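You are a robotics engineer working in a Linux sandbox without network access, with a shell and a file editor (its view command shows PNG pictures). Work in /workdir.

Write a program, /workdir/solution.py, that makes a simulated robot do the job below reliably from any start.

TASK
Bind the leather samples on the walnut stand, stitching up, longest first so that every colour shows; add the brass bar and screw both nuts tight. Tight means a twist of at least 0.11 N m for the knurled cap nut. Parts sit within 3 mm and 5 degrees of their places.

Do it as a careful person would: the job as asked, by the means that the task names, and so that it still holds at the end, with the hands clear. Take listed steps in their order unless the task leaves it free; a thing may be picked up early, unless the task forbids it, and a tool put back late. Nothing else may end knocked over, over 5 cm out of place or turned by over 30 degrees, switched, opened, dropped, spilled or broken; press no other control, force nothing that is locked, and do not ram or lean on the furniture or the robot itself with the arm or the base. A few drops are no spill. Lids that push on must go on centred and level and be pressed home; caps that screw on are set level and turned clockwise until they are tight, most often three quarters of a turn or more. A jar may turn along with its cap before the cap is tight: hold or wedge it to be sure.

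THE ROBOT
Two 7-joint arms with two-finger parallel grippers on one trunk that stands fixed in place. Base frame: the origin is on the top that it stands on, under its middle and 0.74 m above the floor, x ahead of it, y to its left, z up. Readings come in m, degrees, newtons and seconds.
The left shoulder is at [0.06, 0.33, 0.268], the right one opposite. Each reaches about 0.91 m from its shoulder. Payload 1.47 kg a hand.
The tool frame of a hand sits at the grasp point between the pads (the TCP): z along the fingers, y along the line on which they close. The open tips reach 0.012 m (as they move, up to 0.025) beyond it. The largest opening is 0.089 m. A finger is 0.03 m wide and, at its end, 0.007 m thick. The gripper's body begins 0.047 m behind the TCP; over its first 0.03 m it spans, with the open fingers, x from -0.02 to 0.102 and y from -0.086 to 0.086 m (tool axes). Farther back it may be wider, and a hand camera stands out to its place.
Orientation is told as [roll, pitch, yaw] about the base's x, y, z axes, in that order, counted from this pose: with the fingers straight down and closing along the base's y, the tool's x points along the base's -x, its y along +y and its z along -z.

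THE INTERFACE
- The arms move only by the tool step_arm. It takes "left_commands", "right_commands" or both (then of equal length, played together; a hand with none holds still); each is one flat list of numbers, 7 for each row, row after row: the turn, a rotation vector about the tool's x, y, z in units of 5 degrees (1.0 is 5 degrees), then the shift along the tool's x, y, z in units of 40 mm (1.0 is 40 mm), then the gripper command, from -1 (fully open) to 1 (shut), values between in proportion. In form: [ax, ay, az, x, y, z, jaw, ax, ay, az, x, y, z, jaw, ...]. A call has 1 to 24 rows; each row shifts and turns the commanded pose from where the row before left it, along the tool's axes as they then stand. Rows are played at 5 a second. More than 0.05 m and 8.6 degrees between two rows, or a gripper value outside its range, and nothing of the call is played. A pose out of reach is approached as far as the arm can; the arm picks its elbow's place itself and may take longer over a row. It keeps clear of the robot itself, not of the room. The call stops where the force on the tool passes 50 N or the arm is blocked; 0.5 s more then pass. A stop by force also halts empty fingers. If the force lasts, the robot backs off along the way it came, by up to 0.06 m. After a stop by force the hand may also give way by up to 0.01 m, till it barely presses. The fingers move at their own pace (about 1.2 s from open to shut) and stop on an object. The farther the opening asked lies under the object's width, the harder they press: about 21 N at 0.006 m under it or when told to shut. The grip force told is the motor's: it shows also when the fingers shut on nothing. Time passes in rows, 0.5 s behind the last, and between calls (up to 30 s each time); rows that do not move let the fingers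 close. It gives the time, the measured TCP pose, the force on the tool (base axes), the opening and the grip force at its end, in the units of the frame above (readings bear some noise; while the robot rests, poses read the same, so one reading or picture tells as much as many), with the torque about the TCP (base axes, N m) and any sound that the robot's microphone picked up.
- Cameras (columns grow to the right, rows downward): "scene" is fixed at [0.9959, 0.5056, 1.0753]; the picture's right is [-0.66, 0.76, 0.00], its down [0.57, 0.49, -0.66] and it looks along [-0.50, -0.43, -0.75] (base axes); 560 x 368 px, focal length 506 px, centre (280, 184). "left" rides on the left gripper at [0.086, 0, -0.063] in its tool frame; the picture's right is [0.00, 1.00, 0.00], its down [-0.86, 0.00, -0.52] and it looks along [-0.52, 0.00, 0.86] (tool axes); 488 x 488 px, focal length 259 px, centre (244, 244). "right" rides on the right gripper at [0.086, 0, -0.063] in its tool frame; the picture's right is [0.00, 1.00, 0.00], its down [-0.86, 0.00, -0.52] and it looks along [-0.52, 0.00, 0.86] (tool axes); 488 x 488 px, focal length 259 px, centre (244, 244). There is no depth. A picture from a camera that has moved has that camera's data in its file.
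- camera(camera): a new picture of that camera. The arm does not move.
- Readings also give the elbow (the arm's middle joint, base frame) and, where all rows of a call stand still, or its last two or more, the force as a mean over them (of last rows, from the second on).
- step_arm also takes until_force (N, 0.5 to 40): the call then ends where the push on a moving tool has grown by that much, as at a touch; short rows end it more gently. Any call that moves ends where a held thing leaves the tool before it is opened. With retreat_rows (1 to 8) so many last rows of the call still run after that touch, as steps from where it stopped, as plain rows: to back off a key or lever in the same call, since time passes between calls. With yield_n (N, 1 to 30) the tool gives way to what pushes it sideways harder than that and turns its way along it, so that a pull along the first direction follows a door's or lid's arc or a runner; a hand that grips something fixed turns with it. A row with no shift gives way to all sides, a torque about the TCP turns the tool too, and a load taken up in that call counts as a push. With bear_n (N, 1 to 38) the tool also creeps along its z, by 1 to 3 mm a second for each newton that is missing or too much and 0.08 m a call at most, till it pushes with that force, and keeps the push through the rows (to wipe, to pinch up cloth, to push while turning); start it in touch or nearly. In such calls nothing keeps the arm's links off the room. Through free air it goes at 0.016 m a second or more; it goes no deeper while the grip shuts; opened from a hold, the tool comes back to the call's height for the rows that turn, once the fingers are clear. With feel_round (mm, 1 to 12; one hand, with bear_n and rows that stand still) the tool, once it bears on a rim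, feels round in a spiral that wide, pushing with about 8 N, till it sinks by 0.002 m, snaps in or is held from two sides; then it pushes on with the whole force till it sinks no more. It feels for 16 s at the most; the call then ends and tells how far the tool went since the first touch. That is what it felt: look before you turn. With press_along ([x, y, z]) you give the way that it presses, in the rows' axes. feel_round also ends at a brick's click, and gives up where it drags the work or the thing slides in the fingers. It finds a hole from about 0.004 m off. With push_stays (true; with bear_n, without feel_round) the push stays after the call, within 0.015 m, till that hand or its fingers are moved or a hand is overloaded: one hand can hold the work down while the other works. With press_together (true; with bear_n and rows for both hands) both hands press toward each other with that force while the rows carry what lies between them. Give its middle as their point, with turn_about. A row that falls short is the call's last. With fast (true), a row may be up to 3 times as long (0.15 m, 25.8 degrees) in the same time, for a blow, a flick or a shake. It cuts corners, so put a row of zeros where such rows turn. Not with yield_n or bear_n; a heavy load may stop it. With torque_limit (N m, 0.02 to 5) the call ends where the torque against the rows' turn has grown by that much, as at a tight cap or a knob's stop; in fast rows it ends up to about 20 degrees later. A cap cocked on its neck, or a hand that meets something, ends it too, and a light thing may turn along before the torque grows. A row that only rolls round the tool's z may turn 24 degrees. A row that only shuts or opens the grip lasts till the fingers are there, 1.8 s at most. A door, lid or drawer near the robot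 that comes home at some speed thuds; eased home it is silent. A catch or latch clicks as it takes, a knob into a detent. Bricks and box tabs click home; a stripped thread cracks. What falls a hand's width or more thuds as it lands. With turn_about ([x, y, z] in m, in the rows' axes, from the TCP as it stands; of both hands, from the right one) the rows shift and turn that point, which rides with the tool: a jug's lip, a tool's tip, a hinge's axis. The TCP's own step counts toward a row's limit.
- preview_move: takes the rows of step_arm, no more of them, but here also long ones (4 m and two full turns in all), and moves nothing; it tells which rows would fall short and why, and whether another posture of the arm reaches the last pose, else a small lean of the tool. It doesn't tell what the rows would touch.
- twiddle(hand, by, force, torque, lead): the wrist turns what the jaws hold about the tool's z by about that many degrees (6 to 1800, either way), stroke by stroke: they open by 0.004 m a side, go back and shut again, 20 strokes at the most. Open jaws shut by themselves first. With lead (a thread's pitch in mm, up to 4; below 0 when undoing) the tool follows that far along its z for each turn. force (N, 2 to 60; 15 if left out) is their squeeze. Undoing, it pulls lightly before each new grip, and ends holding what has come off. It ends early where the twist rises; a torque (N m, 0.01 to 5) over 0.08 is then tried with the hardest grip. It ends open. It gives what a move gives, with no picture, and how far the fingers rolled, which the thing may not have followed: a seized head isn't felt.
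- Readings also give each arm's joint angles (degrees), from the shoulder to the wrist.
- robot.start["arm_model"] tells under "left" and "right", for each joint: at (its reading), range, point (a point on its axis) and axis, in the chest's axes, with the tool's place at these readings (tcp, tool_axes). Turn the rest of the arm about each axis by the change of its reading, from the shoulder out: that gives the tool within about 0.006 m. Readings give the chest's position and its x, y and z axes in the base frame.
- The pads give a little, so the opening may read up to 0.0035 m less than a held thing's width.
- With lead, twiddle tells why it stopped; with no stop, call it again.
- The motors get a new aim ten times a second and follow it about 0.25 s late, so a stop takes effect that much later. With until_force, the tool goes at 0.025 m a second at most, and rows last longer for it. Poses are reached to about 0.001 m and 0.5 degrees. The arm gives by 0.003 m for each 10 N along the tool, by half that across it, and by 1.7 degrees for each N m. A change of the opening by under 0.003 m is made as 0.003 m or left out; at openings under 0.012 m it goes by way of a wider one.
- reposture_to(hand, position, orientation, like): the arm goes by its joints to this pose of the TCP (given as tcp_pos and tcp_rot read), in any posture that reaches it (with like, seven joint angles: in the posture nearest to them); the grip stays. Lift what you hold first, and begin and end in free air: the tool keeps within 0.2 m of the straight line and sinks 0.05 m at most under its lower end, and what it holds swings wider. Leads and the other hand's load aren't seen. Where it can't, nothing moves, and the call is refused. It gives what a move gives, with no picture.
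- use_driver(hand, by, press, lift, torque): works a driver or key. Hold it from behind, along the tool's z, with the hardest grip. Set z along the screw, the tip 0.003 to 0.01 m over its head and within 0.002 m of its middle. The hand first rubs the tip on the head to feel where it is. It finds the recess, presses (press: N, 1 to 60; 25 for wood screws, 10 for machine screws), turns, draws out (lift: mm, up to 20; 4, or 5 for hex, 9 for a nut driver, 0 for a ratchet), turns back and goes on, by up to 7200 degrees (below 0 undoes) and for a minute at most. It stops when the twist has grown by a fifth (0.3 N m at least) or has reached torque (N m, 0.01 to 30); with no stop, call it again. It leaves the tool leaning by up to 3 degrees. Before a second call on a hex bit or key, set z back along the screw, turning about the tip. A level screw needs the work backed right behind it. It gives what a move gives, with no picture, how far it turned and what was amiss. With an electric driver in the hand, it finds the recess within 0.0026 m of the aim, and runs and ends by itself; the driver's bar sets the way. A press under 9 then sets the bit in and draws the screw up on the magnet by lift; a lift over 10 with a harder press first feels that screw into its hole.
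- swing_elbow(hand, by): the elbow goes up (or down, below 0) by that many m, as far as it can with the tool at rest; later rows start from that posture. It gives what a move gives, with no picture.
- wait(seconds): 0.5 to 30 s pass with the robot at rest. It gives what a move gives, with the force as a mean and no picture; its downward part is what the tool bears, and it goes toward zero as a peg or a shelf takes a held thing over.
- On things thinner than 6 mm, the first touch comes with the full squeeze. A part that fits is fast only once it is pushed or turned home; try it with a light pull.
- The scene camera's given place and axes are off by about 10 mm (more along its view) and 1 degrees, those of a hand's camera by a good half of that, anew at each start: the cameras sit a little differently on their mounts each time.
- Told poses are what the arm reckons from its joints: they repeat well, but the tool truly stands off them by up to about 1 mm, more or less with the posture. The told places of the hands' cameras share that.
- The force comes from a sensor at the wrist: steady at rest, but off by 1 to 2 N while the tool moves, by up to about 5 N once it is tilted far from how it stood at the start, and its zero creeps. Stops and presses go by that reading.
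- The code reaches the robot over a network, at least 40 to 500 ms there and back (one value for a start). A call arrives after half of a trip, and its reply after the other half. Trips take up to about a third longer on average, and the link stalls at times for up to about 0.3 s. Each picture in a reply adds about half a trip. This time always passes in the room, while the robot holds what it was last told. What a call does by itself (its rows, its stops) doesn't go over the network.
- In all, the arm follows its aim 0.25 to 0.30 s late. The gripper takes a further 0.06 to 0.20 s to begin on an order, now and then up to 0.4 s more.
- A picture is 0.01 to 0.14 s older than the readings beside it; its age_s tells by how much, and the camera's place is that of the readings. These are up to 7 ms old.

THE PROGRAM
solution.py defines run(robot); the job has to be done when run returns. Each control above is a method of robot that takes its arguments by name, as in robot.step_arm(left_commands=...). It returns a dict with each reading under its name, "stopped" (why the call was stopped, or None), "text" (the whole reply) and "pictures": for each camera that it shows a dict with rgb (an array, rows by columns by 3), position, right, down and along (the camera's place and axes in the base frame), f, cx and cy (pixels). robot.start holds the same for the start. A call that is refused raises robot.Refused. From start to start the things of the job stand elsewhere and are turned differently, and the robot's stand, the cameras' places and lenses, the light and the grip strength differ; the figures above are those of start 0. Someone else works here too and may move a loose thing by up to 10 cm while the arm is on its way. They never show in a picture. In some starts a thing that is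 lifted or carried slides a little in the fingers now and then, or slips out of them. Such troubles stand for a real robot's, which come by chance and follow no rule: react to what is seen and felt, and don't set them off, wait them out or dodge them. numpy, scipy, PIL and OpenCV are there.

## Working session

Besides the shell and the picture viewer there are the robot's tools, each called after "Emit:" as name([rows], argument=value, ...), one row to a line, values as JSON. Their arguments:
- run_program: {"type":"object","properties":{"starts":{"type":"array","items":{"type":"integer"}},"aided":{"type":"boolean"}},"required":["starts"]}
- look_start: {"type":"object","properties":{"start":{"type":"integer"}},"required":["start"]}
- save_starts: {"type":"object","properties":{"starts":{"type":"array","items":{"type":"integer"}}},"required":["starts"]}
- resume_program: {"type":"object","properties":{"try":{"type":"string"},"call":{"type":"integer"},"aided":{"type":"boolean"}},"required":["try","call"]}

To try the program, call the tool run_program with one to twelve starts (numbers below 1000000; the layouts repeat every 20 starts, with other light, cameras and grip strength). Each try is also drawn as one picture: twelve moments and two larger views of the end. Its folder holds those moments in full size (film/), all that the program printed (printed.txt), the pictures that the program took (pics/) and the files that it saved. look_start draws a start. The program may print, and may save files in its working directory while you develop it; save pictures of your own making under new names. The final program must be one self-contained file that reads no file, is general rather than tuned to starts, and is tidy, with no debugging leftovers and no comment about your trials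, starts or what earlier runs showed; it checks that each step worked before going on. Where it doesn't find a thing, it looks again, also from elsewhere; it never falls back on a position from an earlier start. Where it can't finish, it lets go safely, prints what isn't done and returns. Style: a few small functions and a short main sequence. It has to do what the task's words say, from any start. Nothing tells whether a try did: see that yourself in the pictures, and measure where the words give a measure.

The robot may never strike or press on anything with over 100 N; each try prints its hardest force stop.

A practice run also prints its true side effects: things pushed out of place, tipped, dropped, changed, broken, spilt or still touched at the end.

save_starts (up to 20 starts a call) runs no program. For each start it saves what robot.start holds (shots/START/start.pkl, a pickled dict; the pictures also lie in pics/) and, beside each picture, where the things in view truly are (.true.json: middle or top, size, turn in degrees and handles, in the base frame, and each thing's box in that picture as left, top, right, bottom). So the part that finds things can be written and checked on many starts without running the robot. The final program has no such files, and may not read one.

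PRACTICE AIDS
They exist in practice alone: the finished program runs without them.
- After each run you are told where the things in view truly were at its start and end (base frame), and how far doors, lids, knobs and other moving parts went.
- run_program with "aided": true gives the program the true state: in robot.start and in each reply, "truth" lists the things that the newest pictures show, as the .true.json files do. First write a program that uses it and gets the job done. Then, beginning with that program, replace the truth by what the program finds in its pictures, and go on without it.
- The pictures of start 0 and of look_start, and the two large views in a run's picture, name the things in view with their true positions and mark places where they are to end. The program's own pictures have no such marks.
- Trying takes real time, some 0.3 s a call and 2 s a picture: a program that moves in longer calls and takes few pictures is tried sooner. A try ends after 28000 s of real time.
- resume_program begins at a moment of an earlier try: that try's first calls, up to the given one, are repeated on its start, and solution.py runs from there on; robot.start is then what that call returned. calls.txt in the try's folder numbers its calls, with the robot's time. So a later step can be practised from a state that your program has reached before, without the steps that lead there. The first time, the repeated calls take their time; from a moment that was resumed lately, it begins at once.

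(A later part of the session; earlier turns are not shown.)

View /workdir/m.png

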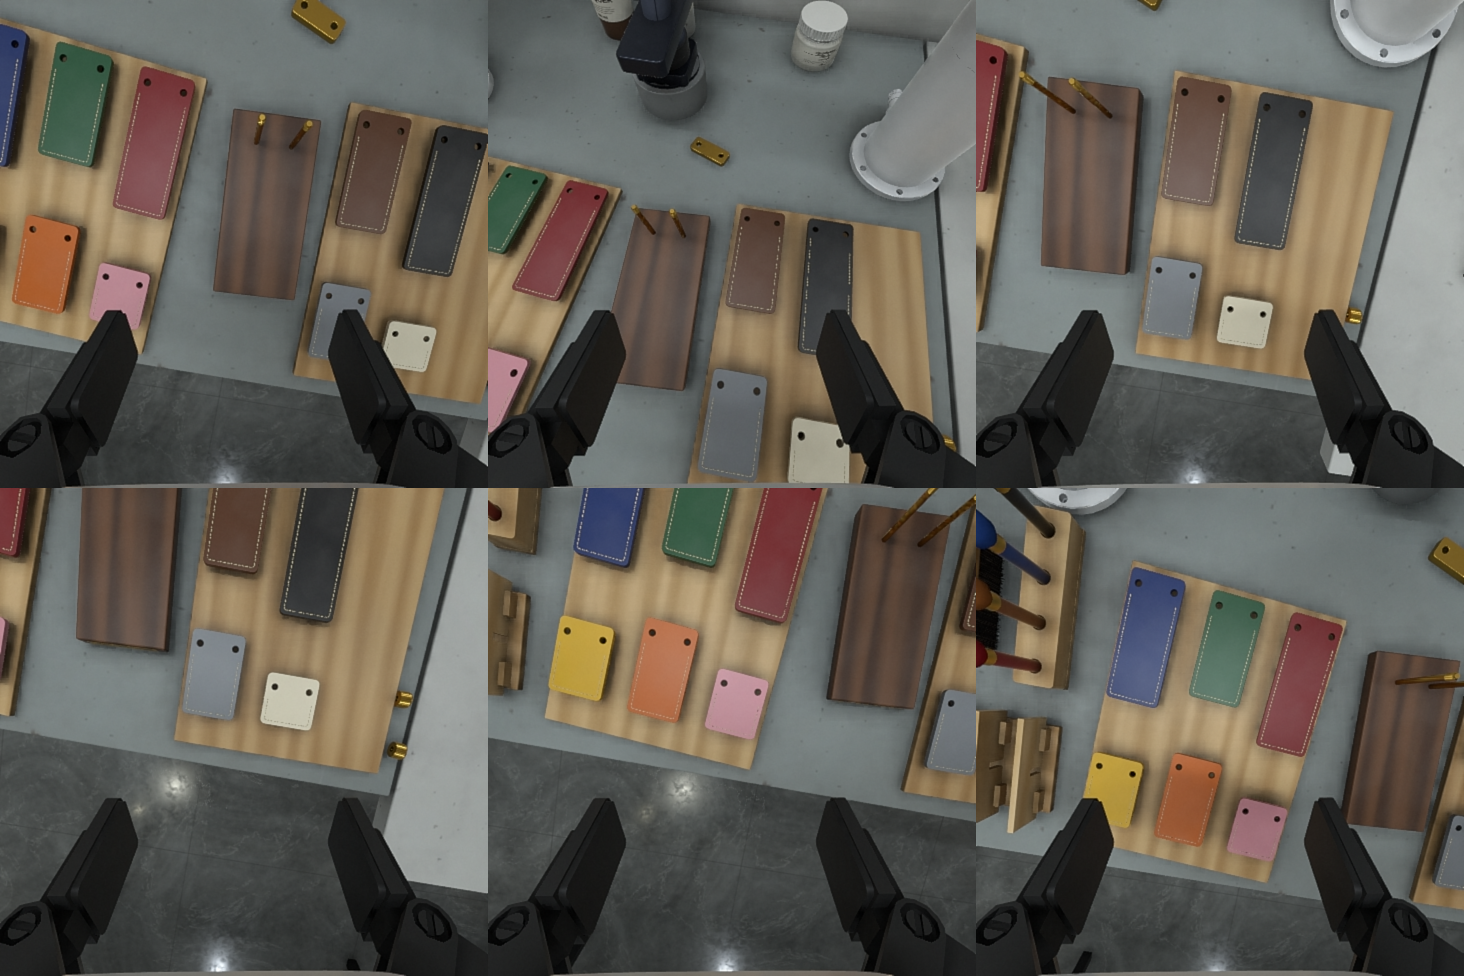

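```bash
cd /workdir && ls && wc -l src/*.py && cat mk.sh && cat src/a_geom.py src/d_arm.py
```

```text
dev
m.png
m2.png
mk.sh
pics
runs
shots
solution.py
src
src_v1
start0
tab.py
tr.sh
  158 src/a_geom.py
   75 src/b_shapes.py
  115 src/c_view.py
  170 src/d_arm.py
  140 src/e_find.py
  105 src/f_brass.py
  120 src/g_parts.py
  193 src/h_bench.py
  316 src/i_job.py
 1392 total
#!/bin/bash
# dev build: ./mk.sh [extra files]; final build: ./mk.sh final
cd /workdir
if [ "$1" = final ]; then cat src/*.py > solution.py; else cat src/*.py dev/log.py dev/trace.py "$@" > solution.py; fi
python -c "import solution" && rm -f trace.txt
"""Bind the leather samples on the walnut stand, add the brass bar and screw both nuts tight.

Lengths are in metres, angles in degrees and poses are 4 x 4 matrices. The frame of a sample or
of the bar lies on its top face between the holes, that of the stand on the table between the
posts; x runs toward the free end and z points up. A nut's frame lies in the mouth of its bore.
"""
import collections
import contextlib
import copy
import functools
import itertools

import cv2
import numpy as np
from scipy.spatial.transform import Rotation

HOLE_Y, HOLE_RADIUS, HOLE_INSET = 0.018, 0.0034, 0.014
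SAMPLE_LENGTHS = np.linspace(0.152, 0.053, 10)
SAMPLE_WIDTH, SAMPLE_THICK, SAMPLE_REST = 0.054, 0.005, 0.021
SEAM_INSET, STITCH_PITCH, STITCHED = 0.004, 0.00365, 2.6
BAR_WIDTH, BAR_THICK = 0.022, 0.008
BOARD_LENGTH, BOARD_WIDTH, BOARD_THICK = 0.31, 0.232, 0.008
STAND_BACK, STAND_FRONT, STAND_HALF, STAND_TOP = -0.0298, 0.1597, 0.0448, 0.0183
POST_TOP, POST_RADIUS, THREAD_RADIUS, THREAD_LENGTH = 0.0874, 0.0025, 0.0029, 0.010
NUT_RADIUS, NUT_HEIGHT, TIGHT, FIRM = 0.0085, 0.014, 0.125, 0.15
FULLY_OPEN, FINGER_HALF, PLAY = 0.0888, 0.0162, 0.0125


class Trouble(Exception):
    """A step did not work out."""


# ---------------------------------------------------------------- poses and boxes

def pose(rotation=np.eye(3), position=(0, 0, 0)):
    result = np.eye(4)
    result[:3, :3], result[:3, 3] = rotation, position
    return result


def shift(x=0.0, y=0.0, z=0.0):
    return pose(position=(x, y, z))


def turn(x=0.0, y=0.0, z=0.0):
    return pose(cv2.Rodrigues(np.radians([x, y, z]))[0])


def inv(frame):
    return np.linalg.inv(frame)


def carry(frame, points):
    return np.asarray(points) @ frame[:3, :3].T + frame[:3, 3]


def unit(vectors):
    return vectors / (np.linalg.norm(vectors, axis=-1, keepdims=True) + 1e-12)


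def wrap(angle):
    return (angle + 180) % 360 - 180


def turn_between(first, second):
    """The rotation vector from one pose to another, in the axes of the first."""
    return Rotation.from_matrix(first[:3, :3].T @ second[:3, :3]).as_rotvec(degrees=True)


def distance(first, second):
    return np.linalg.norm(first[:3, 3] - second[:3, 3])


def heading(frame):
    return np.degrees(np.arctan2(frame[1, 0], frame[0, 0]))


def tilt(frame):
    return np.degrees(np.arccos(np.clip(frame[2, 2], -1, 1)))


def lean(frame):
    """The shortest turn that takes the vertical to the frame's z."""
    return unit(np.cross((0, 0, 1), frame[:3, 2] + (1e-9, 0, 0))) * tilt(frame)


def levelled(frame):
    return pose((turn(*-lean(frame)) @ frame)[:3, :3], frame[:3, 3])


HERE, DOWN = np.eye(4), turn(y=180)
TURNED_OVER = shift(z=-SAMPLE_THICK) @ turn(x=180)
CAMERA = shift(0.086, 0, -0.0635) @ turn(y=-31.13) @ turn(z=90)


class Box:
    def __init__(self, frame, x, y, z):
        low, high = np.sort([x, y, z]).T
        self.frame, self.half = frame @ shift(*(low + high) / 2), (high - low) / 2

    def moved(self, frame, grown=0.0):
        box = copy.copy(self)
        box.frame, box.half = frame @ self.frame, self.half + grown
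        return box

    def corners(self):
        return carry(self.frame, self.half * list(itertools.product((-1, 1), repeat=3)))

    def hides(self, eye, points, margin):
        """Which points lie behind the box, seen from the eye."""
        back = inv(self.frame)
        eye = carry(back, eye)
        rays = carry(back, points) - eye + 1e-12
        cuts = np.stack([(side * (self.half + margin) - eye) / rays for side in (-1, 1)])
        enter, leave = cuts.min(0).max(-1), cuts.max(0).min(-1)
        return (enter < leave) & (enter < 1) & (leave > 0)


def headroom(boxes, others, margin=0.0):
    """How far the boxes have to rise to stay clear of the others; below zero, how far they may sink."""
    frames = np.array([(box.frame, other.frame) for box in boxes for other in others])
    halves = np.array([(box.half, other.half) for box in boxes for other in others]).reshape(-1, 6, 1)
    edges = frames[:, :, :3, :3].transpose(0, 1, 3, 2).reshape(-1, 6, 3)
    crossed = np.cross(edges[:, :3, None], edges[:, None, 3:]).reshape(-1, 9, 3)
    axes = unit(np.concatenate([edges, crossed + (0, 0, 1e-9)], 1))
    apart, slope = axes @ (frames[:, 0] - frames[:, 1])[:, :3, 3:], axes[..., 2:] + 1e-12
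    reach = abs(axes @ edges.transpose(0, 2, 1)) @ halves + margin
    enter, leave = np.sort([(-reach - apart) / slope, (reach - apart) / slope], axis=0)
    return np.where(enter.max(1) < leave.min(1), leave.min(1), -1).max()


def lowest(boxes):
    return min(box.corners()[:, 2].min() for box in boxes)


def finger_reach(opening):
    """How far the finger tips stand beyond the TCP; they swing on parallel links."""
    return np.sqrt(0.055 ** 2 - (opening / 2 - 0.0089) ** 2) - 0.0298


@functools.lru_cache
def hand_shape(opening):
    tip, gap = finger_reach(opening), opening / 2
    boxes = [Box(HERE, (0.07, 0.104), (-0.024, 0.024), (-0.12, -0.049)),
             Box(HERE, (-0.02, 0.04), (-0.052, 0.052), (-0.2, -0.047)),
             Box(HERE, (-0.04, 0), (-0.05, 0.05), (-0.2, -0.077)),
             Box(HERE, (-0.058, 0), (-0.03, 0.03), (-0.2, -0.077))]
    for side in (-1, 1):
        boxes += [Box(HERE, (-half, half), (side * gap, side * (gap + thick)), (tip - 0.1, tip - short))
                  for half, thick, short in ((FINGER_HALF, 0.007, 0), (0.009, 0.013, 0.008), (0.018, 0.03, 0.045), (0.018, 0.041, 0.06))]
    return boxes


def hand_boxes(tool, opening):
    """The hand as boxes, its camera first."""
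    return [box.moved(tool) for box in hand_shape(opening)]


# ---------------------------------------------------------------- arms

JOINTS_LOW, JOINTS_HIGH = (-160, -100, -160, 35, -160, 18, -168), (160, 100, 160, 172, 160, 160, 168)


class Arm:
    def __init__(self, robot, side):
        self.robot, self.side, self.mount = robot, side, CAMERA
        self.sense = 1 if side == "left" else -1
        self.model = {key: np.array(value) for key, value in robot.start["arm_model"][side].items()}
        self.chest = robot.start["chest position"]
        self.shoulder = self.model["point"][0] + self.chest
        self.home = shift(*self.shoulder) @ turn(z=40 * self.sense) @ shift(0.4, 0, 0.05) @ turn(z=40 * self.sense) @ DOWN
        self.read(robot.start)
        self.aim, self.jaw, self.stopped = self.tool, -1.0, None
        self.load, self.held, self.span = None, None, 0.0

    def read(self, reply):
        angles = Rotation.from_euler("xyz", reply[self.side + "_tcp_rot"], degrees=True)
        self.tool = pose(angles.as_matrix(), reply[self.side + "_tcp_pos"]) @ DOWN
        self.opening = reply[self.side + "_gripper_width"]
        self.joints, self.twist = np.array(reply[self.side + "_joint angles"]), reply[self.side + "_ft_torque"][2]
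        return reply

    def call(self, control, **arguments):
        try:
            return getattr(self.robot, control)(**arguments)
        except self.robot.Refused as refusal:
            raise Trouble(f"{control} was refused: {refusal}") from None

    def use(self, skill, **arguments):
        """Calls one of the robot's own skills."""
        reply = self.read(self.call(skill, hand=self.side, **arguments))
        self.aim = self.tool
        return reply

    def play(self, control, rows, **options):
        return self.call(control, **{self.side + "_commands": np.ravel(rows).tolist()}, **options)

    def polar(self, point):
        x, y, _ = point - self.shoulder
        return np.array([np.hypot(x, y), np.degrees(np.arctan2(y, x)), point[2]])

    def bearing(self, tool):
        return self.polar(carry(tool, (0, 0, -0.2)))[1]

    def winding(self, tool, middle=180):
        """How far the wrist is rolled from one of its stops; the other lies at 360."""
        return middle + wrap(self.sense * (heading(levelled(tool @ DOWN)) - self.bearing(tool)) - middle)

    def chain(self, joints):
        """The tool's pose at these joint angles, and a point and the direction of each axis."""
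        frame, points, axes = shift(*self.chest), [], []
        for angle, point, axis in zip(joints - self.model["at"], self.model["point"], self.model["axis"]):
            points.append(carry(frame, point))
            axes.append(frame[:3, :3] @ axis)
            frame = frame @ shift(*point) @ turn(*angle * axis) @ shift(*-point)
        return frame @ pose(self.model["tool_axes"].T, self.model["tcp"]), np.array(points), np.array(axes)

    def comfortable(self, path):
        """Whether the arm, moving its joints as little as it can, stays well inside its limits
        along the path, with the elbow up, away from the wall, the pole and the other arm."""
        joints = self.joints
        tool, points, axes = self.chain(joints)
        for goal in path:
            for _ in range(2):
                rates = np.vstack([np.cross(axes, tool[:3, 3] - points).T, axes.T])
                error = np.r_[(goal - tool)[:3, 3], np.radians(tool[:3, :3] @ turn_between(tool, goal))]
                joints = joints + np.degrees(rates.T @ np.linalg.solve(rates @ rates.T + 1e-5 * np.eye(6), error))
                tool, points, axes = self.chain(joints)
            links = np.vstack([np.linspace(points[k], points[k + 1], 8) for k in (1, 3, 5)])
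            if (distance(tool, goal) > 0.003 or (joints < JOINTS_LOW).any() or (joints > JOINTS_HIGH).any()
                    or points[3, 0] < -0.04 or points[3, 2] < 0.33 or np.hypot(*links[:, :2].T).min() < 0.09
                    or np.hypot(*(links - self.shoulder * (1, -1, 1))[:, :2].T).min() < 0.185):
                return False
        return True

    def sweep(self, start, goal):
        """Poses that lead round the shoulder to the goal, rolling the way that the wrist allows."""
        def coordinates(tool):
            winding = self.winding(tool, self.joints[6] + 180 if tool is self.aim else 180)
            return np.r_[self.polar(tool[:3, 3]), lean(tool @ DOWN), self.bearing(tool) + self.sense * winding]

        first, last = coordinates(start), coordinates(goal)
        count = 2 + int(np.max(abs(last - first) / (0.025, 2.5, 0.025, 6, 6, 6, 7)))
        return [shift(*self.shoulder[:2]) @ turn(z=bearing) @ shift(radius, 0, z) @ turn(z=-bearing) @ turn(*leaning) @ turn(z=roll) @ DOWN
                for radius, bearing, z, *leaning, roll in np.linspace(first, last, count)]

    def rows(self, goals, step, angle_step=8.4):
        rows, last = [], self.aim
        for goal in goals:
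            angle, way = turn_between(last, goal), goal[:3, 3] - last[:3, 3]
            count = 1 + int(max(np.linalg.norm(way) / step, np.linalg.norm(angle) / angle_step))
            for k in range(count):
                axes = (last @ turn(*angle * k / count))[:3, :3]
                rows.append([*angle / count / 5, *axes.T @ way / count / 0.04, self.jaw])
            last = goal
        return np.array(rows)

    def can_follow(self, path):
        rows = self.rows(path[::-1][::1 + len(path) // 23][::-1], 1, 180)
        return "every row is in reach" in self.play("preview_move", rows)["text"]

    def move(self, *goals, step=0.045, **options):
        """Goes straight from pose to pose; tells whether the last one was reached."""
        rows = self.rows(goals, step)
        for first in range(0, len(rows), 24):
            reply = self.read(self.play("step_arm", rows[first:first + 24], **options))
            self.stopped = reply["stopped"]
            if self.stopped or "out of reach" in reply["text"]:
                self.aim = self.tool
                return False
        self.aim = goals[-1] if distance(goals[-1], self.tool) < 0.0015 else pose(goals[-1][:3, :3], self.tool[:3, 3])
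        return True

    def settle(self, goal):
        self.move(goal)
        self.rest()
        self.move(goal)

    def lower(self, goal, force=3, step=0.002):
        """Goes gently toward the goal until it is there or touches something."""
        return self.move(goal, step=step, until_force=force)

    def feel_round(self, millimetres):
        """Bears down lightly and circles until the load sinks over a post."""
        self.read(self.play("step_arm", [(0, 0, 0, 0, 0, 0, self.jaw)] * 3, bear_n=4, feel_round=millimetres))
        self.aim = self.tool

    def reposture(self):
        """Goes home by the joints, which brings back the plain elbow-up posture."""
        angles = Rotation.from_matrix((self.home @ DOWN)[:3, :3]).as_euler("xyz", degrees=True)
        like = [-self.sense * self.bearing(self.home), -15, 0, 120, 0, 75, self.winding(self.home) - 180]
        self.use("reposture_to", position=self.home[:3, 3].tolist(), orientation=angles.tolist(), like=like)

    def open_to(self, opening):
        self.jaw = float(np.clip(1 - 2 * opening / FULLY_OPEN, -1, 1))

    def grip(self, opening):
        self.open_to(opening)
        self.move(self.aim)

    def clasp(self, span):
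        """Closes on a thing of this width; tells whether it is there."""
        self.span = span
        self.grip(span - 0.009)
        return self.has_hold()

    def has_hold(self):
        return abs(self.opening - self.span) < 0.002

    def check_load(self):
        if self.load and not self.has_hold():
            raise Trouble(f"{self.load.name} slipped out of the fingers")

    def release(self):
        self.grip(self.span + PLAY)
        self.load = None

    def rest(self):
        """Lets the arm settle, and draws the reckoned aim toward where the tool truly stands."""
        self.read(self.call("wait", seconds=0.5))
        drift = 0.4 * (inv(self.aim) @ self.tool)[:3, 3]
        self.aim = self.aim @ shift(*drift) @ turn(*0.4 * turn_between(self.aim, self.tool))

    def look(self):
        self.rest()
        return View(self.call("camera", camera=self.side)["pictures"][self.side], self)
```

```bash
cd /workdir && cat src/g_parts.py src/h_bench.py
```

```text
# ---------------------------------------------------------------- parts

Hold = collections.namedtuple("Hold", "cost pitch pose width")


class Part:
    """A thing to be bound: frame is where it lies, if that is known, and place where it belongs on the stand."""
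    frame, tried = None, False

    def box(self, grown=0.0):
        return self.body.moved(self.frame, grown)

    def holds(self):
        """Each way to take it between the fingers, with the hand's pose on it."""
        for (cost, anchor), (yaw, width), pitch in itertools.product(self.anchors, self.widths.items(), range(-165, 181, 15)):
            for aside in (0, 0.009, -0.009):
                off_corner = abs(aside - 0.009 * (abs(pitch) > 15))
                depth = (0.005 if pitch else self.bite) - finger_reach(width)
                yield Hold(cost + 120 * off_corner, pitch, anchor @ turn(z=yaw) @ turn(y=pitch) @ DOWN @ shift(aside, 0, depth), width)

    def seat(self, stand, hand):
        """Where the hand, posed so on it, has it in its place; turned as far as may be to keep the camera toward the robot."""
        return min((stand @ self.place @ turn(z=spin) @ hand for spin in self.spins), key=lambda tool: abs(heading(tool @ DOWN)))


class Plate(Part):
    bite = 0.004

    def in_fingers(self, view, frame):
        """Where it hangs in the fingers, as near to where it was gripped as the picture allows."""
        fits = [refit([view], self.outline, frame, slack) for slack in self.slacks]
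        frame, support = best((frame, support - 0.1 * rank) for rank, (frame, support) in enumerate(fits))
        if support < 0.3:
            raise Trouble(f"{self.name} has shifted in the fingers")
        return frame

    def is_on(self, stand, view, blockers):
        """Whether its outline shows at its place, with another colour beyond its free end."""
        place = stand @ self.place
        frame, support = refit([view], self.outline, place, (0, 0, 1, 0.001, 0.001, 0.001), blockers)
        strips = np.array([line((x, -0.018, 0), (x, 0.018, 0))[:, :3] for x in self.end + np.linspace(-0.003, 0.003, 7)])
        shades = np.median(np.log(view.colours(view.project(carry(place, strips))) + 12), axis=1)
        contrast = np.linalg.norm(shades[3:] - shades[:-3], axis=1).max()
        return support > 0.3 and distance(frame, place) < 0.004 and contrast > 0.15


class Sample(Plate):
    spins, thick, widths = (0,), SAMPLE_THICK, {0: SAMPLE_WIDTH, 180: SAMPLE_WIDTH}
    slacks = [(1, 5, 1, 0.005, 0.001, 0.003)]

    def __init__(self, number):
        self.length = self.size = SAMPLE_LENGTHS[number]
        self.end = self.length - HOLE_INSET
        self.name, self.outline = f"sample {number + 1}", sample_outline(self.length)
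        self.place = shift(z=STAND_TOP + SAMPLE_THICK * (number + 1))
        self.body = Box(HERE, (-HOLE_INSET, self.end), (-SAMPLE_WIDTH / 2, SAMPLE_WIDTH / 2), (-self.thick, 0))
        middle = min(self.length / 2 - HOLE_INSET, 0.055)
        self.anchors = [(30 * abs(x - middle), shift(x, 0, -0.0025)) for x in {middle, 0.002, self.length - 0.03}]

    def suits(self, hold):
        """Whether the camera sees past the sample to the posts when it is held so."""
        return (hold.pose @ CAMERA)[0, 3] < -0.02

    def find(self, views, taken):
        """Looks for it where it was, then everywhere."""
        frame, support = refit(views, self.outline, self.frame, (0, 0, 3, 0.005, 0.005, 0.002)) if self.frame is not None else (None, 0)
        if support < 0.45:
            frame, support = find_sample(views, self.length, taken)
        self.frame = frame if support > 0.4 else None

    def follow(self, view):
        """Finds it again in a picture from just above, and tells from the seams which way up it is."""
        top = self.frame if tilt(self.frame) < 90 else self.frame @ TURNED_OVER
        top, support = fit_plate([view], self.outline, refit([view], self.outline, top, (1, 1, 3, 0.005, 0.005, 0.005))[0])
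        self.frame = top if stitching(view, top, self.length) > STITCHED else top @ TURNED_OVER
        return support > 0.35


class Bar(Plate):
    name, spins, thick, size, end = "the bar", (0, 180), BAR_THICK, SAMPLE_WIDTH, BAR_WIDTH / 2
    outline, anchors = staticmethod(bar_outline), [(0, shift(z=-0.0025))]
    widths, slacks = {**Sample.widths, 90: BAR_WIDTH, 270: BAR_WIDTH}, [(0.5, 0.7, 0.5, 0.002, 0.0005, 0.0003)] + Sample.slacks
    place = shift(z=STAND_TOP + len(SAMPLE_LENGTHS) * SAMPLE_THICK + BAR_THICK)
    body = Box(HERE, (-BAR_WIDTH / 2, BAR_WIDTH / 2), (-SAMPLE_WIDTH / 2, SAMPLE_WIDTH / 2), (-BAR_THICK, 0))

    def suits(self, hold):
        return hold.width > BAR_WIDTH

    def sightings(self, views, point):
        return [(frame, support) for frame, support in fit_bar(views, point) if support > 0.5]

    def follow(self, view):
        self.frame, support = refit([view], self.outline, self.frame, (1, 1, 3, 0.003, 0.003, 0.001))
        return support > 0.35


class Nut(Part):
    size, bite, spins, turned = 2 * NUT_RADIUS, 0.0025, range(0, 360, 15), 0
    anchors, widths = [(0, shift(z=NUT_HEIGHT / 2))], dict.fromkeys(spins, size)
    body = Box(HERE, (-NUT_RADIUS, NUT_RADIUS), (-NUT_RADIUS, NUT_RADIUS), (0, NUT_HEIGHT))

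    def __init__(self, side):
        self.name, self.place = "the second nut" if side > 0 else "the first nut", Bar.place @ shift(y=side * HOLE_Y)

    def suits(self, hold):
        """Whether it stands upright and on the axis that the wrist turns about when it is held so."""
        return np.hypot(*hold.pose[:2, 3]) < 0.001 and tilt(self.frame) < 1

    def sightings(self, views, point):
        self.views = views
        return [(frame, score) for frame, score in [fit_nut(views, point)] if score > 0.28]

    def follow(self, view):
        middle = self.box().frame[:3, 3]
        self.views = self.views[-2:] + [view]
        turned = pose(fit_nut(self.views, middle)[0][:3, :3])
        self.frame, score = fit_nut([view], middle, turned[None])
        return score > 0.26


# ---------------------------------------------------------------- the bench

TABLE = Box(HERE, (-0.04, 0.52), (-0.29, 0.41), (-0.02, 0))
BOARD = Box(HERE, (-BOARD_LENGTH / 2, BOARD_LENGTH / 2), (-BOARD_WIDTH / 2, BOARD_WIDTH / 2), (0, BOARD_THICK))
STAND = Box(HERE, (STAND_BACK, STAND_FRONT), (-STAND_HALF, STAND_HALF), (0, STAND_TOP))
NAME_PLATE = Box(HERE, (STAND_FRONT, STAND_FRONT + 0.001), (-0.03, 0.03), (0.004, 0.014))
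POSTS = [Box(shift(y=y), (-0.003, 0.003), (-0.003, 0.003), (0, POST_TOP)) for y in (-HOLE_Y, HOLE_Y)]
ROBOT = [Box(HERE, (-0.1, 0.08), (-0.028, 0.028), (0, 0.115)), Box(HERE, (-0.025, 0.02), (-0.02, 0.02), (0, 1)),
         Box(HERE, (-0.05, 0.05), (-0.05, 0.05), (0, 0.05))] + [
         Box(shift(0.06, y), (-0.05, 0.05), (-0.05, 0.05), (0, 0.33)) for y in (-0.33, 0.33)]
OUT_OF_BOUNDS = ROBOT + [Box(HERE, (-1, 1), (-1, 1), (-1, 0)), Box(HERE, (-1, -0.045), (-1, 1), (0, 0.15)),
                         Box(HERE, (-1, -0.12), (-1, 1), (0, 1))]
MARGINS = [Box(HERE, (-1, 1), (-1, -0.31), (0, 0.13)), Box(HERE, (-1, 1), (0.45, 1), (0, 0.06))]
SIDEWAYS = np.array([1, 1, 0])
SURVEY = [shift(x, y, 0.19) @ turn(z=10) @ turn(y=pitch) @ DOWN for x, y, pitch in
          ((0.36, 0.04, 25), (0.33, 0.14, 50), (0.36, 0.2, 25), (0.48, 0.2, 25), (0.47, -0.08, 25), (0.34, -0.14, 25))]


class Bench:
    """The arms, of which one works while the other is parked, and what is known of the things before them."""

    def __init__(self, robot):
        self.arms = [Arm(robot, "left"), Arm(robot, "right")]
        self.arm, self.chance, self.doubt = self.arms[0], np.random.default_rng(0), 0.0
        self.samples = [Sample(number) for number in range(len(SAMPLE_LENGTHS))]
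        self.bar = Bar()
        self.parts = self.samples + [self.bar, Nut(-1), Nut(1)]
        self.stand, self.boards, self.pedestals, self.spots, self.bound = None, [], [], [], []

    def stack(self):
        return [part.body.moved(self.stand @ part.place) for part in self.bound]

    def outline(self, eye):
        """The stand's edges that the stack leaves in sight, and the bar's once it is on."""
        edges, offset = stand_outline(eye), np.r_[Bar.place[:3, 3], 0, 0, 0]
        for part in self.bound:
            edges = edges[~part.body.moved(part.place).hides(eye, edges[:, :3], 0.0008)]
        return np.vstack([edges, bar_outline(eye - offset[:3]) + offset]) if self.bar in self.bound else edges

    def ground(self):
        """What things can lie on."""
        stand = [STAND.moved(self.stand)] if self.stand is not None else []
        return [TABLE] + [BOARD.moved(board) for board in self.boards] + self.pedestals + stand + self.stack()

    def posts(self):
        return [post.moved(self.stand) for post in POSTS if self.stand is not None]

    def things(self, but=None):
        """Everything on the table, with a little room round it."""
        loose = [part.box() for part in self.parts if part.frame is not None and part is not but]
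        return [box.moved(HERE, 0.0015 * SIDEWAYS) for box in self.ground() + self.posts() + loose + self.spots]

    def route(self, arm, start, goal, opening):
        """The path from start to goal, raised as far as it takes to pass over everything."""
        path, things, heights = arm.sweep(start, goal), self.things(), []
        for tool in path:
            boxes = hand_boxes(tool, opening) + ([arm.load.body.moved(tool @ arm.held)] if arm.load else [])
            heights.append(tool[2, 3] + max(0, headroom(boxes, things, 0.02), headroom(boxes, OUT_OF_BOUNDS + MARGINS)))
        heights = np.max([heights, heights[:1] + heights[:-1], heights[1:] + heights[-1:]], 0)
        heights = np.minimum(np.maximum.accumulate(heights), np.maximum.accumulate(heights[::-1])[::-1])
        return [shift(z=min(height - tool[2, 3], 0.7)) @ tool for tool, height in zip(path, heights)]

    def travel(self, goal, opening=None):
        """Takes the working arm up, across and down to the goal; an empty hand gets the opening once it is up."""
        arm = self.arm
        path = self.route(arm, arm.aim, goal, opening or arm.opening)
        if max(tool[2, 3] for tool in path) > 0.5:
            raise Trouble(f"there is no way for the {arm.side} arm")
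        self.follow(path[:1], 0.02)
        if opening:
            arm.open_to(opening)
        self.follow(path[1:], 0.045)
        if distance(arm.aim, goal) > 0.001:
            self.follow([goal], 0.02)

    def follow(self, path, step):
        arm = self.arm
        arm.move(*path, step=step)
        arm.check_load()
        if arm.stopped or distance(arm.tool, path[-1]) > 0.012:
            raise Trouble(f"the {arm.side} arm did not get through")

    def park(self):
        if lowest(hand_boxes(self.arm.aim, self.arm.opening)) < POST_TOP + 0.1:
            self.travel(self.arm.home)
        self.arm.reposture()

    def take_up(self, arm):
        if arm is not self.arm:
            self.park()
            self.arm = arm

    def choose(self, plans, opening):
        """The cheapest of the plans (cost, poses, anything) that an arm can follow; that arm goes to work."""
        def effort(plan, arm):
            rolling = abs(arm.winding(plan[1][0]) - arm.winding(arm.aim)) / 720
            return plan[0] + rolling + 0.6 * (arm is not self.arm) + self.doubt * self.chance.random()

        arms = [self.arm] if self.arm.load else self.arms
        for plan, arm in sorted(itertools.product(plans, arms), key=lambda pair: effort(*pair)):
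            legs = list(zip([arm.aim, *plan[1]], plan[1]))
            if arm.comfortable([tool for leg in legs for tool in arm.sweep(*leg)]):
                path = [tool for start, goal in legs for tool in self.route(arm, start, goal, opening) + [goal]]
                if arm.comfortable(path):
                    self.take_up(arm)
                    if arm.can_follow(path):
                        return plan
        return None

    def is_free(self, tool, opening, margin):
        return headroom(hand_boxes(tool, opening), self.things() + OUT_OF_BOUNDS + MARGINS, margin) <= 0

    def look_from(self, tool):
        self.travel(tool, FULLY_OPEN)
        return self.arm.look()

    def look_round(self, point, size):
        """Two close pictures of a place, from different sides."""
        plans, views = [], []
        for reach, pitch, yaw, aside in itertools.product((0.1, 0.15, 0.24), (0, 20, 40), range(0, 360, 30), (0, -0.5, 0.5)):
            tool = turn(z=yaw) @ turn(y=pitch) @ DOWN
            back = -(tool @ CAMERA)[:3, :3] @ unit(np.array([aside, -0.05, 1]))
            tool = shift(*point + (reach + size / 2) * back - (tool @ CAMERA)[:3, 3]) @ tool
            hidden = any(box.hides(point + 0.1 * back, point, 0.008) for box in ROBOT)
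            if not hidden and self.is_free(tool, FULLY_OPEN, 0.01):
                plans.append((12 * reach + abs(aside) / 2 + abs(np.degrees(np.arccos(back[2])) - 30) / 15, [tool], back))
        for _ in range(2):
            plan = self.choose(plans, FULLY_OPEN)
            if plan:
                views.append(self.look_from(plan[1][0]))
                plans = [other for other in plans if other[2] @ plan[2] < 0.82]
        return views

    def refit_stand(self, view):
        carried = [self.arm.load.body.moved(view.tool @ self.arm.held)] if self.arm.load else []
        stand, support = refit([view], self.outline, self.stand, (0, 0, 3, 0.005, 0.005, 0.001), carried)
        if support < 0.3:
            raise Trouble("the stand is not where it was")
        self.stand = stand

    def calibrate(self, arm):
        """Measures how the arm's camera sits, and with it the stand."""
        self.take_up(arm)
        views = [self.look_from(self.stand @ shift(x, 0, 0.14) @ turn(z=yaw * arm.sense) @ DOWN)
                 for x, yaw in ((0.07, 0), (0.03, 0), (0, 40))]
        fit_mount(arm, views, (0.6, 0.6, 0.6), 0.018)
        stand, support = level_mount(arm, views, self.stand, [])
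        if support < 0.4:
            raise Trouble("the stand does not show clearly")
        self.stand = stand

    def survey(self):
        """Finds the stand and every loose thing, each time from a little elsewhere."""
        left, aside = self.arms[0], shift(*self.doubt * self.chance.uniform(-0.02, 0.02, 2))
        self.take_up(left)
        views = [self.look_from(aside @ tool) for tool in SURVEY]
        if not self.boards:
            fit_mount(left, views, (0.6, 0.6, 0.6), 0.018)
        self.find_stand(views)
        if not self.boards:
            for arm in self.arms:
                self.calibrate(arm)
        self.find_parts(views)

    def find_stand(self, views):
        stand, support = follow_stand(views, self.outline, self.stand) if self.boards else find_stand(views)
        if support < 0.3:
            raise Trouble("the stand is not to be seen")
        self.stand = stand

    def find_parts(self, views):
        taken = [self.stand @ part.place for part in self.bound]
        for sample in sorted(self.samples[len(self.bound):], key=lambda sample: sample.frame is None):
            sample.find(views, taken=taken)
            taken += [sample.frame] if sample.frame is not None else []
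        if not self.boards:
            self.find_boards(views)
        for part in self.parts[len(self.samples):]:
            part.frame = None
        known = [sample.box((0, 0, 0.005)) for sample in self.samples if sample.frame is not None] + self.stack()
        spots = brass_spots(views, self.ground(), known + self.posts() + [NAME_PLATE.moved(self.stand)])
        self.spots = sorted(spots, key=lambda spot: -spot.frame[0, 3])

    def find_boards(self, views):
        if any(sample.frame is None for sample in self.samples):
            raise Trouble("not all samples are to be seen")
        middles = [shift(*sample.box().frame[:2, 3]) @ turn(z=heading(sample.frame)) for sample in self.samples]
        for side in (1, -1):
            self.boards.append(find_board(views, [middle for middle in middles if side * (middle - self.stand)[1, 3] > 0])[0])
        self.pedestals = [Box(middle, (0.008 - length / 2, length / 2 - 0.008), (-0.012, 0.012), (0, SAMPLE_REST - SAMPLE_THICK))
                          for middle, length in zip(middles, SAMPLE_LENGTHS)]
```

```bash
cd /workdir && cat src/i_job.py
```

```text
# ---------------------------------------------------------------- picking up and putting down

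def sunk(bench, part, frame):
    """How deep the part would lie in the ground at this frame; below zero, how high above it."""
    return headroom([part.body.moved(frame, -0.004 * SIDEWAYS)], bench.ground())


def locate(bench, part):
    """Makes sure of where the part lies, if need be by a close look at each likely spot."""
    for spot in sorted(bench.spots, key=lambda spot: abs(2 * spot.half.max() - part.size) // 0.015):
        if part.frame is None and not isinstance(part, Sample):
            found = part.sightings(bench.look_round(spot.frame[:3, 3], part.size), spot.frame[:3, 3])
            part.frame, _ = best(sighting for sighting in found if sunk(bench, part, sighting[0]) < 0.007)
            if part.frame is not None:
                bench.spots.remove(spot)
    if part.frame is None:
        raise Trouble(f"{part.name} is not to be seen")
    depth = sunk(bench, part, part.frame)
    if -0.004 < depth < 0.007 and tilt(part.frame) % 179 < 2:
        part.frame = shift(z=depth + 0.0005 * isinstance(part, Nut)) @ part.frame


def backed(tool):
    """The pose from which the fingers go down round a part."""
    return shift(*0.03 * unit((0, 0, 1) - tool[2, 1] * tool[:3, 1])) @ tool


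def lift_needed(bench, part, hold):
    """How much higher the hand has to stay to close on the part without touching anything else."""
    tool, core = part.frame @ hold.pose, part.box(-0.6 * part.body.half * abs(hold.pose[:3, 1]))
    hand = hand_boxes(tool, hold.width + PLAY) + hand_boxes(tool, hold.width)
    return max(0, headroom(hand, bench.things(part) + OUT_OF_BOUNDS + [core], 0.0008))


def grasps(bench, part, holds):
    """Those of the holds that the part's neighbours allow, with their full cost."""
    for hold in holds:
        tool = part.frame @ hold.pose
        if tilt(tool @ DOWN) < 62 and abs(tool[2, 1]) < 0.6:
            lift = lift_needed(bench, part, hold)
            if lift < FINGER_HALF * abs(tool[2, 0]) + (0.0032 if hold.pitch else part.bite - 0.0015):
                astray = headroom(hand_boxes(tool, hold.width), MARGINS) > 0
                yield hold._replace(cost=hold.cost + 300 * lift + tilt(tool @ DOWN) / 45 + 2 * astray)


def plans_to_bind(bench, part):
    """Grasps from which the part can go straight to its place; a nut is first squeezed crosswise to centre it."""
    found = [[hold] for hold in grasps(bench, part, [hold for hold in part.holds() if hold.pitch == 0 and part.suits(hold)])]
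    if isinstance(part, Nut):
        found = [[first, hold] for (first,), (hold,) in itertools.product(found, found) if abs(first.pose[:3, 1] @ hold.pose[:3, 1]) < 0.1]
    return [(holds[-1].cost, [part.frame @ hold.pose for hold in holds] + [part.seat(bench.stand, holds[-1].pose)], holds) for holds in found]


def plans_to_shift(bench, part):
    """Grasps from which the part can be put down elsewhere, the more nearly upright the better."""
    return [(hold.cost + max(0, hold.pitch - 60, -15 - hold.pitch) / 10, [part.frame @ hold.pose], [hold])
            for hold in grasps(bench, part, part.holds())]


def squeeze(bench, part, hold):
    """Goes down round the part and closes the fingers on it."""
    arm, tool = bench.arm, shift(z=min(lift_needed(bench, part, hold), 0.015)) @ part.frame @ hold.pose
    if arm.move(*arm.sweep(arm.aim, backed(tool))):
        arm.lower(tool, force=6, step=0.01)
    if distance(arm.tool, tool) > 0.003:
        raise Trouble(f"something is in the way of the fingers at {part.name}")
    if not arm.clasp(hold.width):
        raise Trouble(f"the fingers did not close on {part.name}")
    off_middle = (inv(arm.tool) @ part.box().frame)[1, 3]
    part.frame = shift(*-off_middle * arm.tool[:3, 1]) @ part.frame


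def pick_up(bench, part, holds):
    """Takes the part, unless a last look shows that it lies otherwise than was thought."""
    arm, thought = bench.arm, part.frame
    bench.travel(backed(part.frame @ holds[0].pose), holds[0].width + PLAY)
    if not part.follow(arm.look()):
        raise Trouble(f"{part.name} is not where it was")
    if distance(part.frame, thought) > 0.006 or np.linalg.norm(turn_between(part.frame, thought)) > 5:
        return False
    for hold in holds[:-1]:
        squeeze(bench, part, hold)
        arm.release()
        arm.move(backed(arm.aim))
    squeeze(bench, part, holds[-1])
    arm.load, arm.held, part.frame = part, inv(arm.tool) @ part.frame, None
    return True


def rests(bench, part):
    """The upright poses in which the part can lie on a free pedestal or, if it is of brass, on a board."""
    if isinstance(part, Sample):
        places = [box.frame @ shift(z=box.half[2]) @ turn(z=yaw) for box in bench.pedestals for yaw in (0, 180)]
    else:
        places = [board @ shift(x, y, BOARD_THICK) @ turn(z=yaw) for board in bench.boards
                  for x in (0.02, 0.06, 0.1) for y in (-0.04, 0.04, 0.07) for yaw in range(0, 360, 30)]
    for place in places:
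        frame = place @ shift(z=part.body.half[2]) @ inv(part.body.frame)
        crowding = sum(headroom([part.body.moved(frame, room * SIDEWAYS)], bench.things()) > 0.001 for room in (0.003, 0.015, 0.03))
        if crowding < 3:
            yield crowding + 5 * distance(place, shift(0.33)), frame


def put_down(bench):
    """Lays what the hand holds on a free place, tipped no more than the hold demands."""
    arm, part, plans = bench.arm, bench.arm.load, []
    for (crowding, rest), tip in itertools.product(rests(bench, part), range(-165, 181, 15)):
        frame = rest @ turn(*tip * arm.held[1, :3])
        if tilt(frame @ inv(arm.held) @ DOWN) < 62:
            upright, tipped = part.body.moved(rest).corners(), part.body.moved(frame).corners()
            foot = tipped[:, 2] < tipped[:, 2].min() + 0.001
            frame = shift(*(upright - tipped)[foot].mean(0)[:2], upright[:, 2].min() - tipped[:, 2].min()) @ frame
            tool = frame @ inv(arm.held)
            if bench.is_free(tool, arm.span, -0.001):
                plans.append((abs(tip) / 10 + crowding + tilt(tool @ DOWN) / 60, [tool], rest))
    plan = bench.choose(plans, arm.span)
    if not plan:
        raise Trouble(f"there is no place to put {part.name} down")
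    bench.travel(shift(z=0.012) @ plan[1][0])
    arm.lower(shift(z=-0.006) @ plan[1][0])
    arm.release()
    bench.spots.insert(0, part.body.moved(plan[2], 0.005 * SIDEWAYS))


def fetch(bench, part):
    """Picks the part up; if it lies badly, it is first laid out better."""
    for _ in range(6):
        locate(bench, part)
        opening = max(part.widths.values()) + PLAY
        direct = bench.choose(plans_to_bind(bench, part), opening)
        plan = direct or bench.choose(plans_to_shift(bench, part), opening)
        if not plan:
            raise Trouble(f"{part.name} is out of reach")
        if pick_up(bench, part, plan[2]):
            if direct:
                return
            put_down(bench)
    raise Trouble(f"{part.name} does not come to lie well")


# ---------------------------------------------------------------- binding

NUDGES = 0.001 * np.array([(0, 0), (0, 0), (1, 0), (-1, 0), (0.5, 1), (-0.5, -1), (-0.5, 1), (0.5, -1)])
NUT_GRIP = shift(z=0.0045 + finger_reach(Nut.size)) @ DOWN


def hover(bench):
    """Holds the load just before the posts and measures the stand, and a plate in the fingers, in one picture."""
    arm, part = bench.arm, bench.arm.load
    seat = part.seat(bench.stand, inv(arm.held))
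    bench.travel(shift(*-0.03 * seat[:2, 0], POST_TOP + 0.018 - part.place[2, 3]) @ seat)
    view = arm.look()
    if isinstance(part, Plate):
        arm.held = inv(view.tool) @ part.in_fingers(view, view.tool @ arm.held)
    bench.refit_stand(view)
    return part.seat(bench.stand, inv(arm.held))


def thread(bench, plate):
    """Lowers the held plate over the posts and lets go once it is down."""
    arm, over_posts = bench.arm, POST_TOP + plate.thick - plate.place[2, 3]
    for nudge in NUDGES:
        seat = shift(*nudge) @ hover(bench)
        arm.settle(shift(z=over_posts + 0.002) @ seat)
        if arm.lower(shift(z=over_posts - 0.006) @ seat) and arm.lower(shift(z=0.006) @ seat, force=6, step=0.01):
            arm.lower(shift(z=-0.003) @ seat)
        elif plate is bench.bar:
            arm.feel_round(3)
        arm.check_load()
        if (arm.tool - seat)[2, 3] < 0.008:
            return arm.release()
    raise Trouble(f"{plate.name} does not go over the posts")


def shows_in_place(bench, plate):
    """Looks at the stand, a second time if need be, to see whether the plate lies on top of the stack."""
    for height in (0.115, 0.135):
        tools = [bench.stand @ shift(plate.end) @ turn(z=yaw) @ shift(0.07, 0, height) @ DOWN for yaw in (0, 180)]
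        plan = bench.choose([(0, [tool]) for tool in tools], FULLY_OPEN)
        if plan and plate.is_on(bench.stand, bench.look_from(plan[1][0]), bench.posts()):
            return True
    return False


def bind(bench, plate):
    if not (plate.tried and shows_in_place(bench, plate)):
        fetch(bench, plate)
        plate.tried = True
        thread(bench, plate)
        if not shows_in_place(bench, plate):
            raise Trouble(f"{plate.name} does not show on the stack")
    plate.frame = None
    bench.bound.append(plate)


def touch_post(arm, above):
    """Lowers the held nut from this pose until it touches; tells at what height."""
    arm.settle(above)
    arm.lower(shift(z=-0.018) @ above)
    arm.check_load()
    return arm.tool[2, 3]


def start_nut(bench, nut):
    """Feels for the post's top beside the bore, then for the place where the nut sinks over it."""
    arm = bench.arm
    for nudge in ((0, 0), (0.003, 0), (-0.003, 0), (0, 0.003)):
        seat = shift(*nudge) @ hover(bench)
        top = touch_post(arm, shift(*0.0035 * seat[:2, 1], POST_TOP + 0.007 - nut.place[2, 3]) @ seat)
        arm.move(shift(z=0.003) @ arm.aim)
        top = max(top, touch_post(arm, shift(z=top + 0.003 - seat[2, 3]) @ seat))
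        if top - arm.tool[2, 3] < 0.003:
            arm.feel_round(4)
        arm.check_load()
        if 0.003 <= top - arm.tool[2, 3] < 0.007 and np.hypot(*(arm.tool - seat)[:2, 3]) < 0.0055:
            nut.turned = 0
            return
        arm.move(shift(z=top + 0.008 - arm.aim[2, 3]) @ arm.aim, step=0.005)
    raise Trouble(f"{nut.name} does not go onto its post")


def finds_on_post(bench, nut):
    """Goes down round the post and tells whether the fingers close on the nut there."""
    plan = bench.choose([(0, [nut.seat(bench.stand, NUT_GRIP)])], nut.size + PLAY)
    if not plan:
        return False
    bench.travel(backed(plan[1][0]), nut.size + PLAY)
    bench.refit_stand(bench.arm.look())
    found = bench.arm.lower(nut.seat(bench.stand, NUT_GRIP), force=6, step=0.01) and bench.arm.clasp(nut.size)
    bench.arm.release()
    return found


def resists(arm):
    """Turns the nut on with the hardest grip; tells whether the twist against that rises far enough."""
    idle = arm.twist
    arm.grip(0)
    if arm.has_hold():
        arm.move(*[arm.aim @ turn(z=angle) for angle in range(2, 31, 2)], torque_limit=FIRM)
    twist = abs(arm.twist - idle)
    firm = arm.has_hold() and (bool(arm.stopped) or twist > TIGHT)
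    arm.release()
    return firm


def tighten(bench, nut):
    """Runs the nut down until it resists with more than the twist asked for."""
    arm, (x, y, _) = bench.arm, bench.arm.tool[:3, 3]
    for _ in range(7):
        reply = arm.use("twiddle", by=720, lead=1.0, torque=TIGHT)
        stopped, arm.load = reply["stopped"] or "", None
        if "nothing" in stopped:
            raise Trouble(f"{nut.name} fell off its post")
        nut.turned += reply["fingers rolled"]
        arm.open_to(nut.size + 0.009)
        arm.move(pose(arm.aim[:3, :3], (x, y, max(arm.aim[2, 3], nut.seat(bench.stand, NUT_GRIP)[2, 3]))), step=0.005)
        if "torque" in stopped and nut.turned < 900:
            arm.use("twiddle", by=-nut.turned - 360, lead=-1.0)
            arm.load = nut
            raise Trouble(f"{nut.name} jams high on its post")
        if "torque" in stopped and resists(arm):
            return
    raise Trouble(f"{nut.name} does not get tight")


def fasten(bench, nut):
    if not (nut.tried and finds_on_post(bench, nut)):
        fetch(bench, nut)
        nut.tried = True
        start_nut(bench, nut)
    tighten(bench, nut)
    bench.bound.append(nut)


# ---------------------------------------------------------------- the job

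def let_go(bench):
    """Puts down what the hand still holds and parks the arm."""
    arm = bench.arm
    arm.rest()
    if arm.load and arm.has_hold():
        put_down(bench)
    else:
        arm.grip(arm.opening + PLAY)
    arm.load = None
    bench.park()


def persist(bench, step, *arguments):
    """Does a step; after trouble it lets go, looks at everything afresh and tries again."""
    for attempt in range(6):
        bench.doubt = min(attempt / 2, 1.5)
        try:
            if attempt:
                let_go(bench)
            if attempt or not bench.boards:
                bench.survey()
            return step(bench, *arguments)
        except Trouble as trouble:
            reason = trouble
            print(f"Trouble: {reason}.")
    raise reason


def run(robot):
    bench = Bench(robot)
    try:
        for arm in bench.arms[::-1]:
            arm.reposture()
        for part in bench.parts:
            persist(bench, fasten if isinstance(part, Nut) else bind, part)
        print("The samples are bound and both nuts are tight.")
    except Trouble:
        print("Not done:", ", ".join(part.name for part in bench.parts if part not in bench.bound))
    with contextlib.suppress(Trouble):
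        let_go(bench)
```

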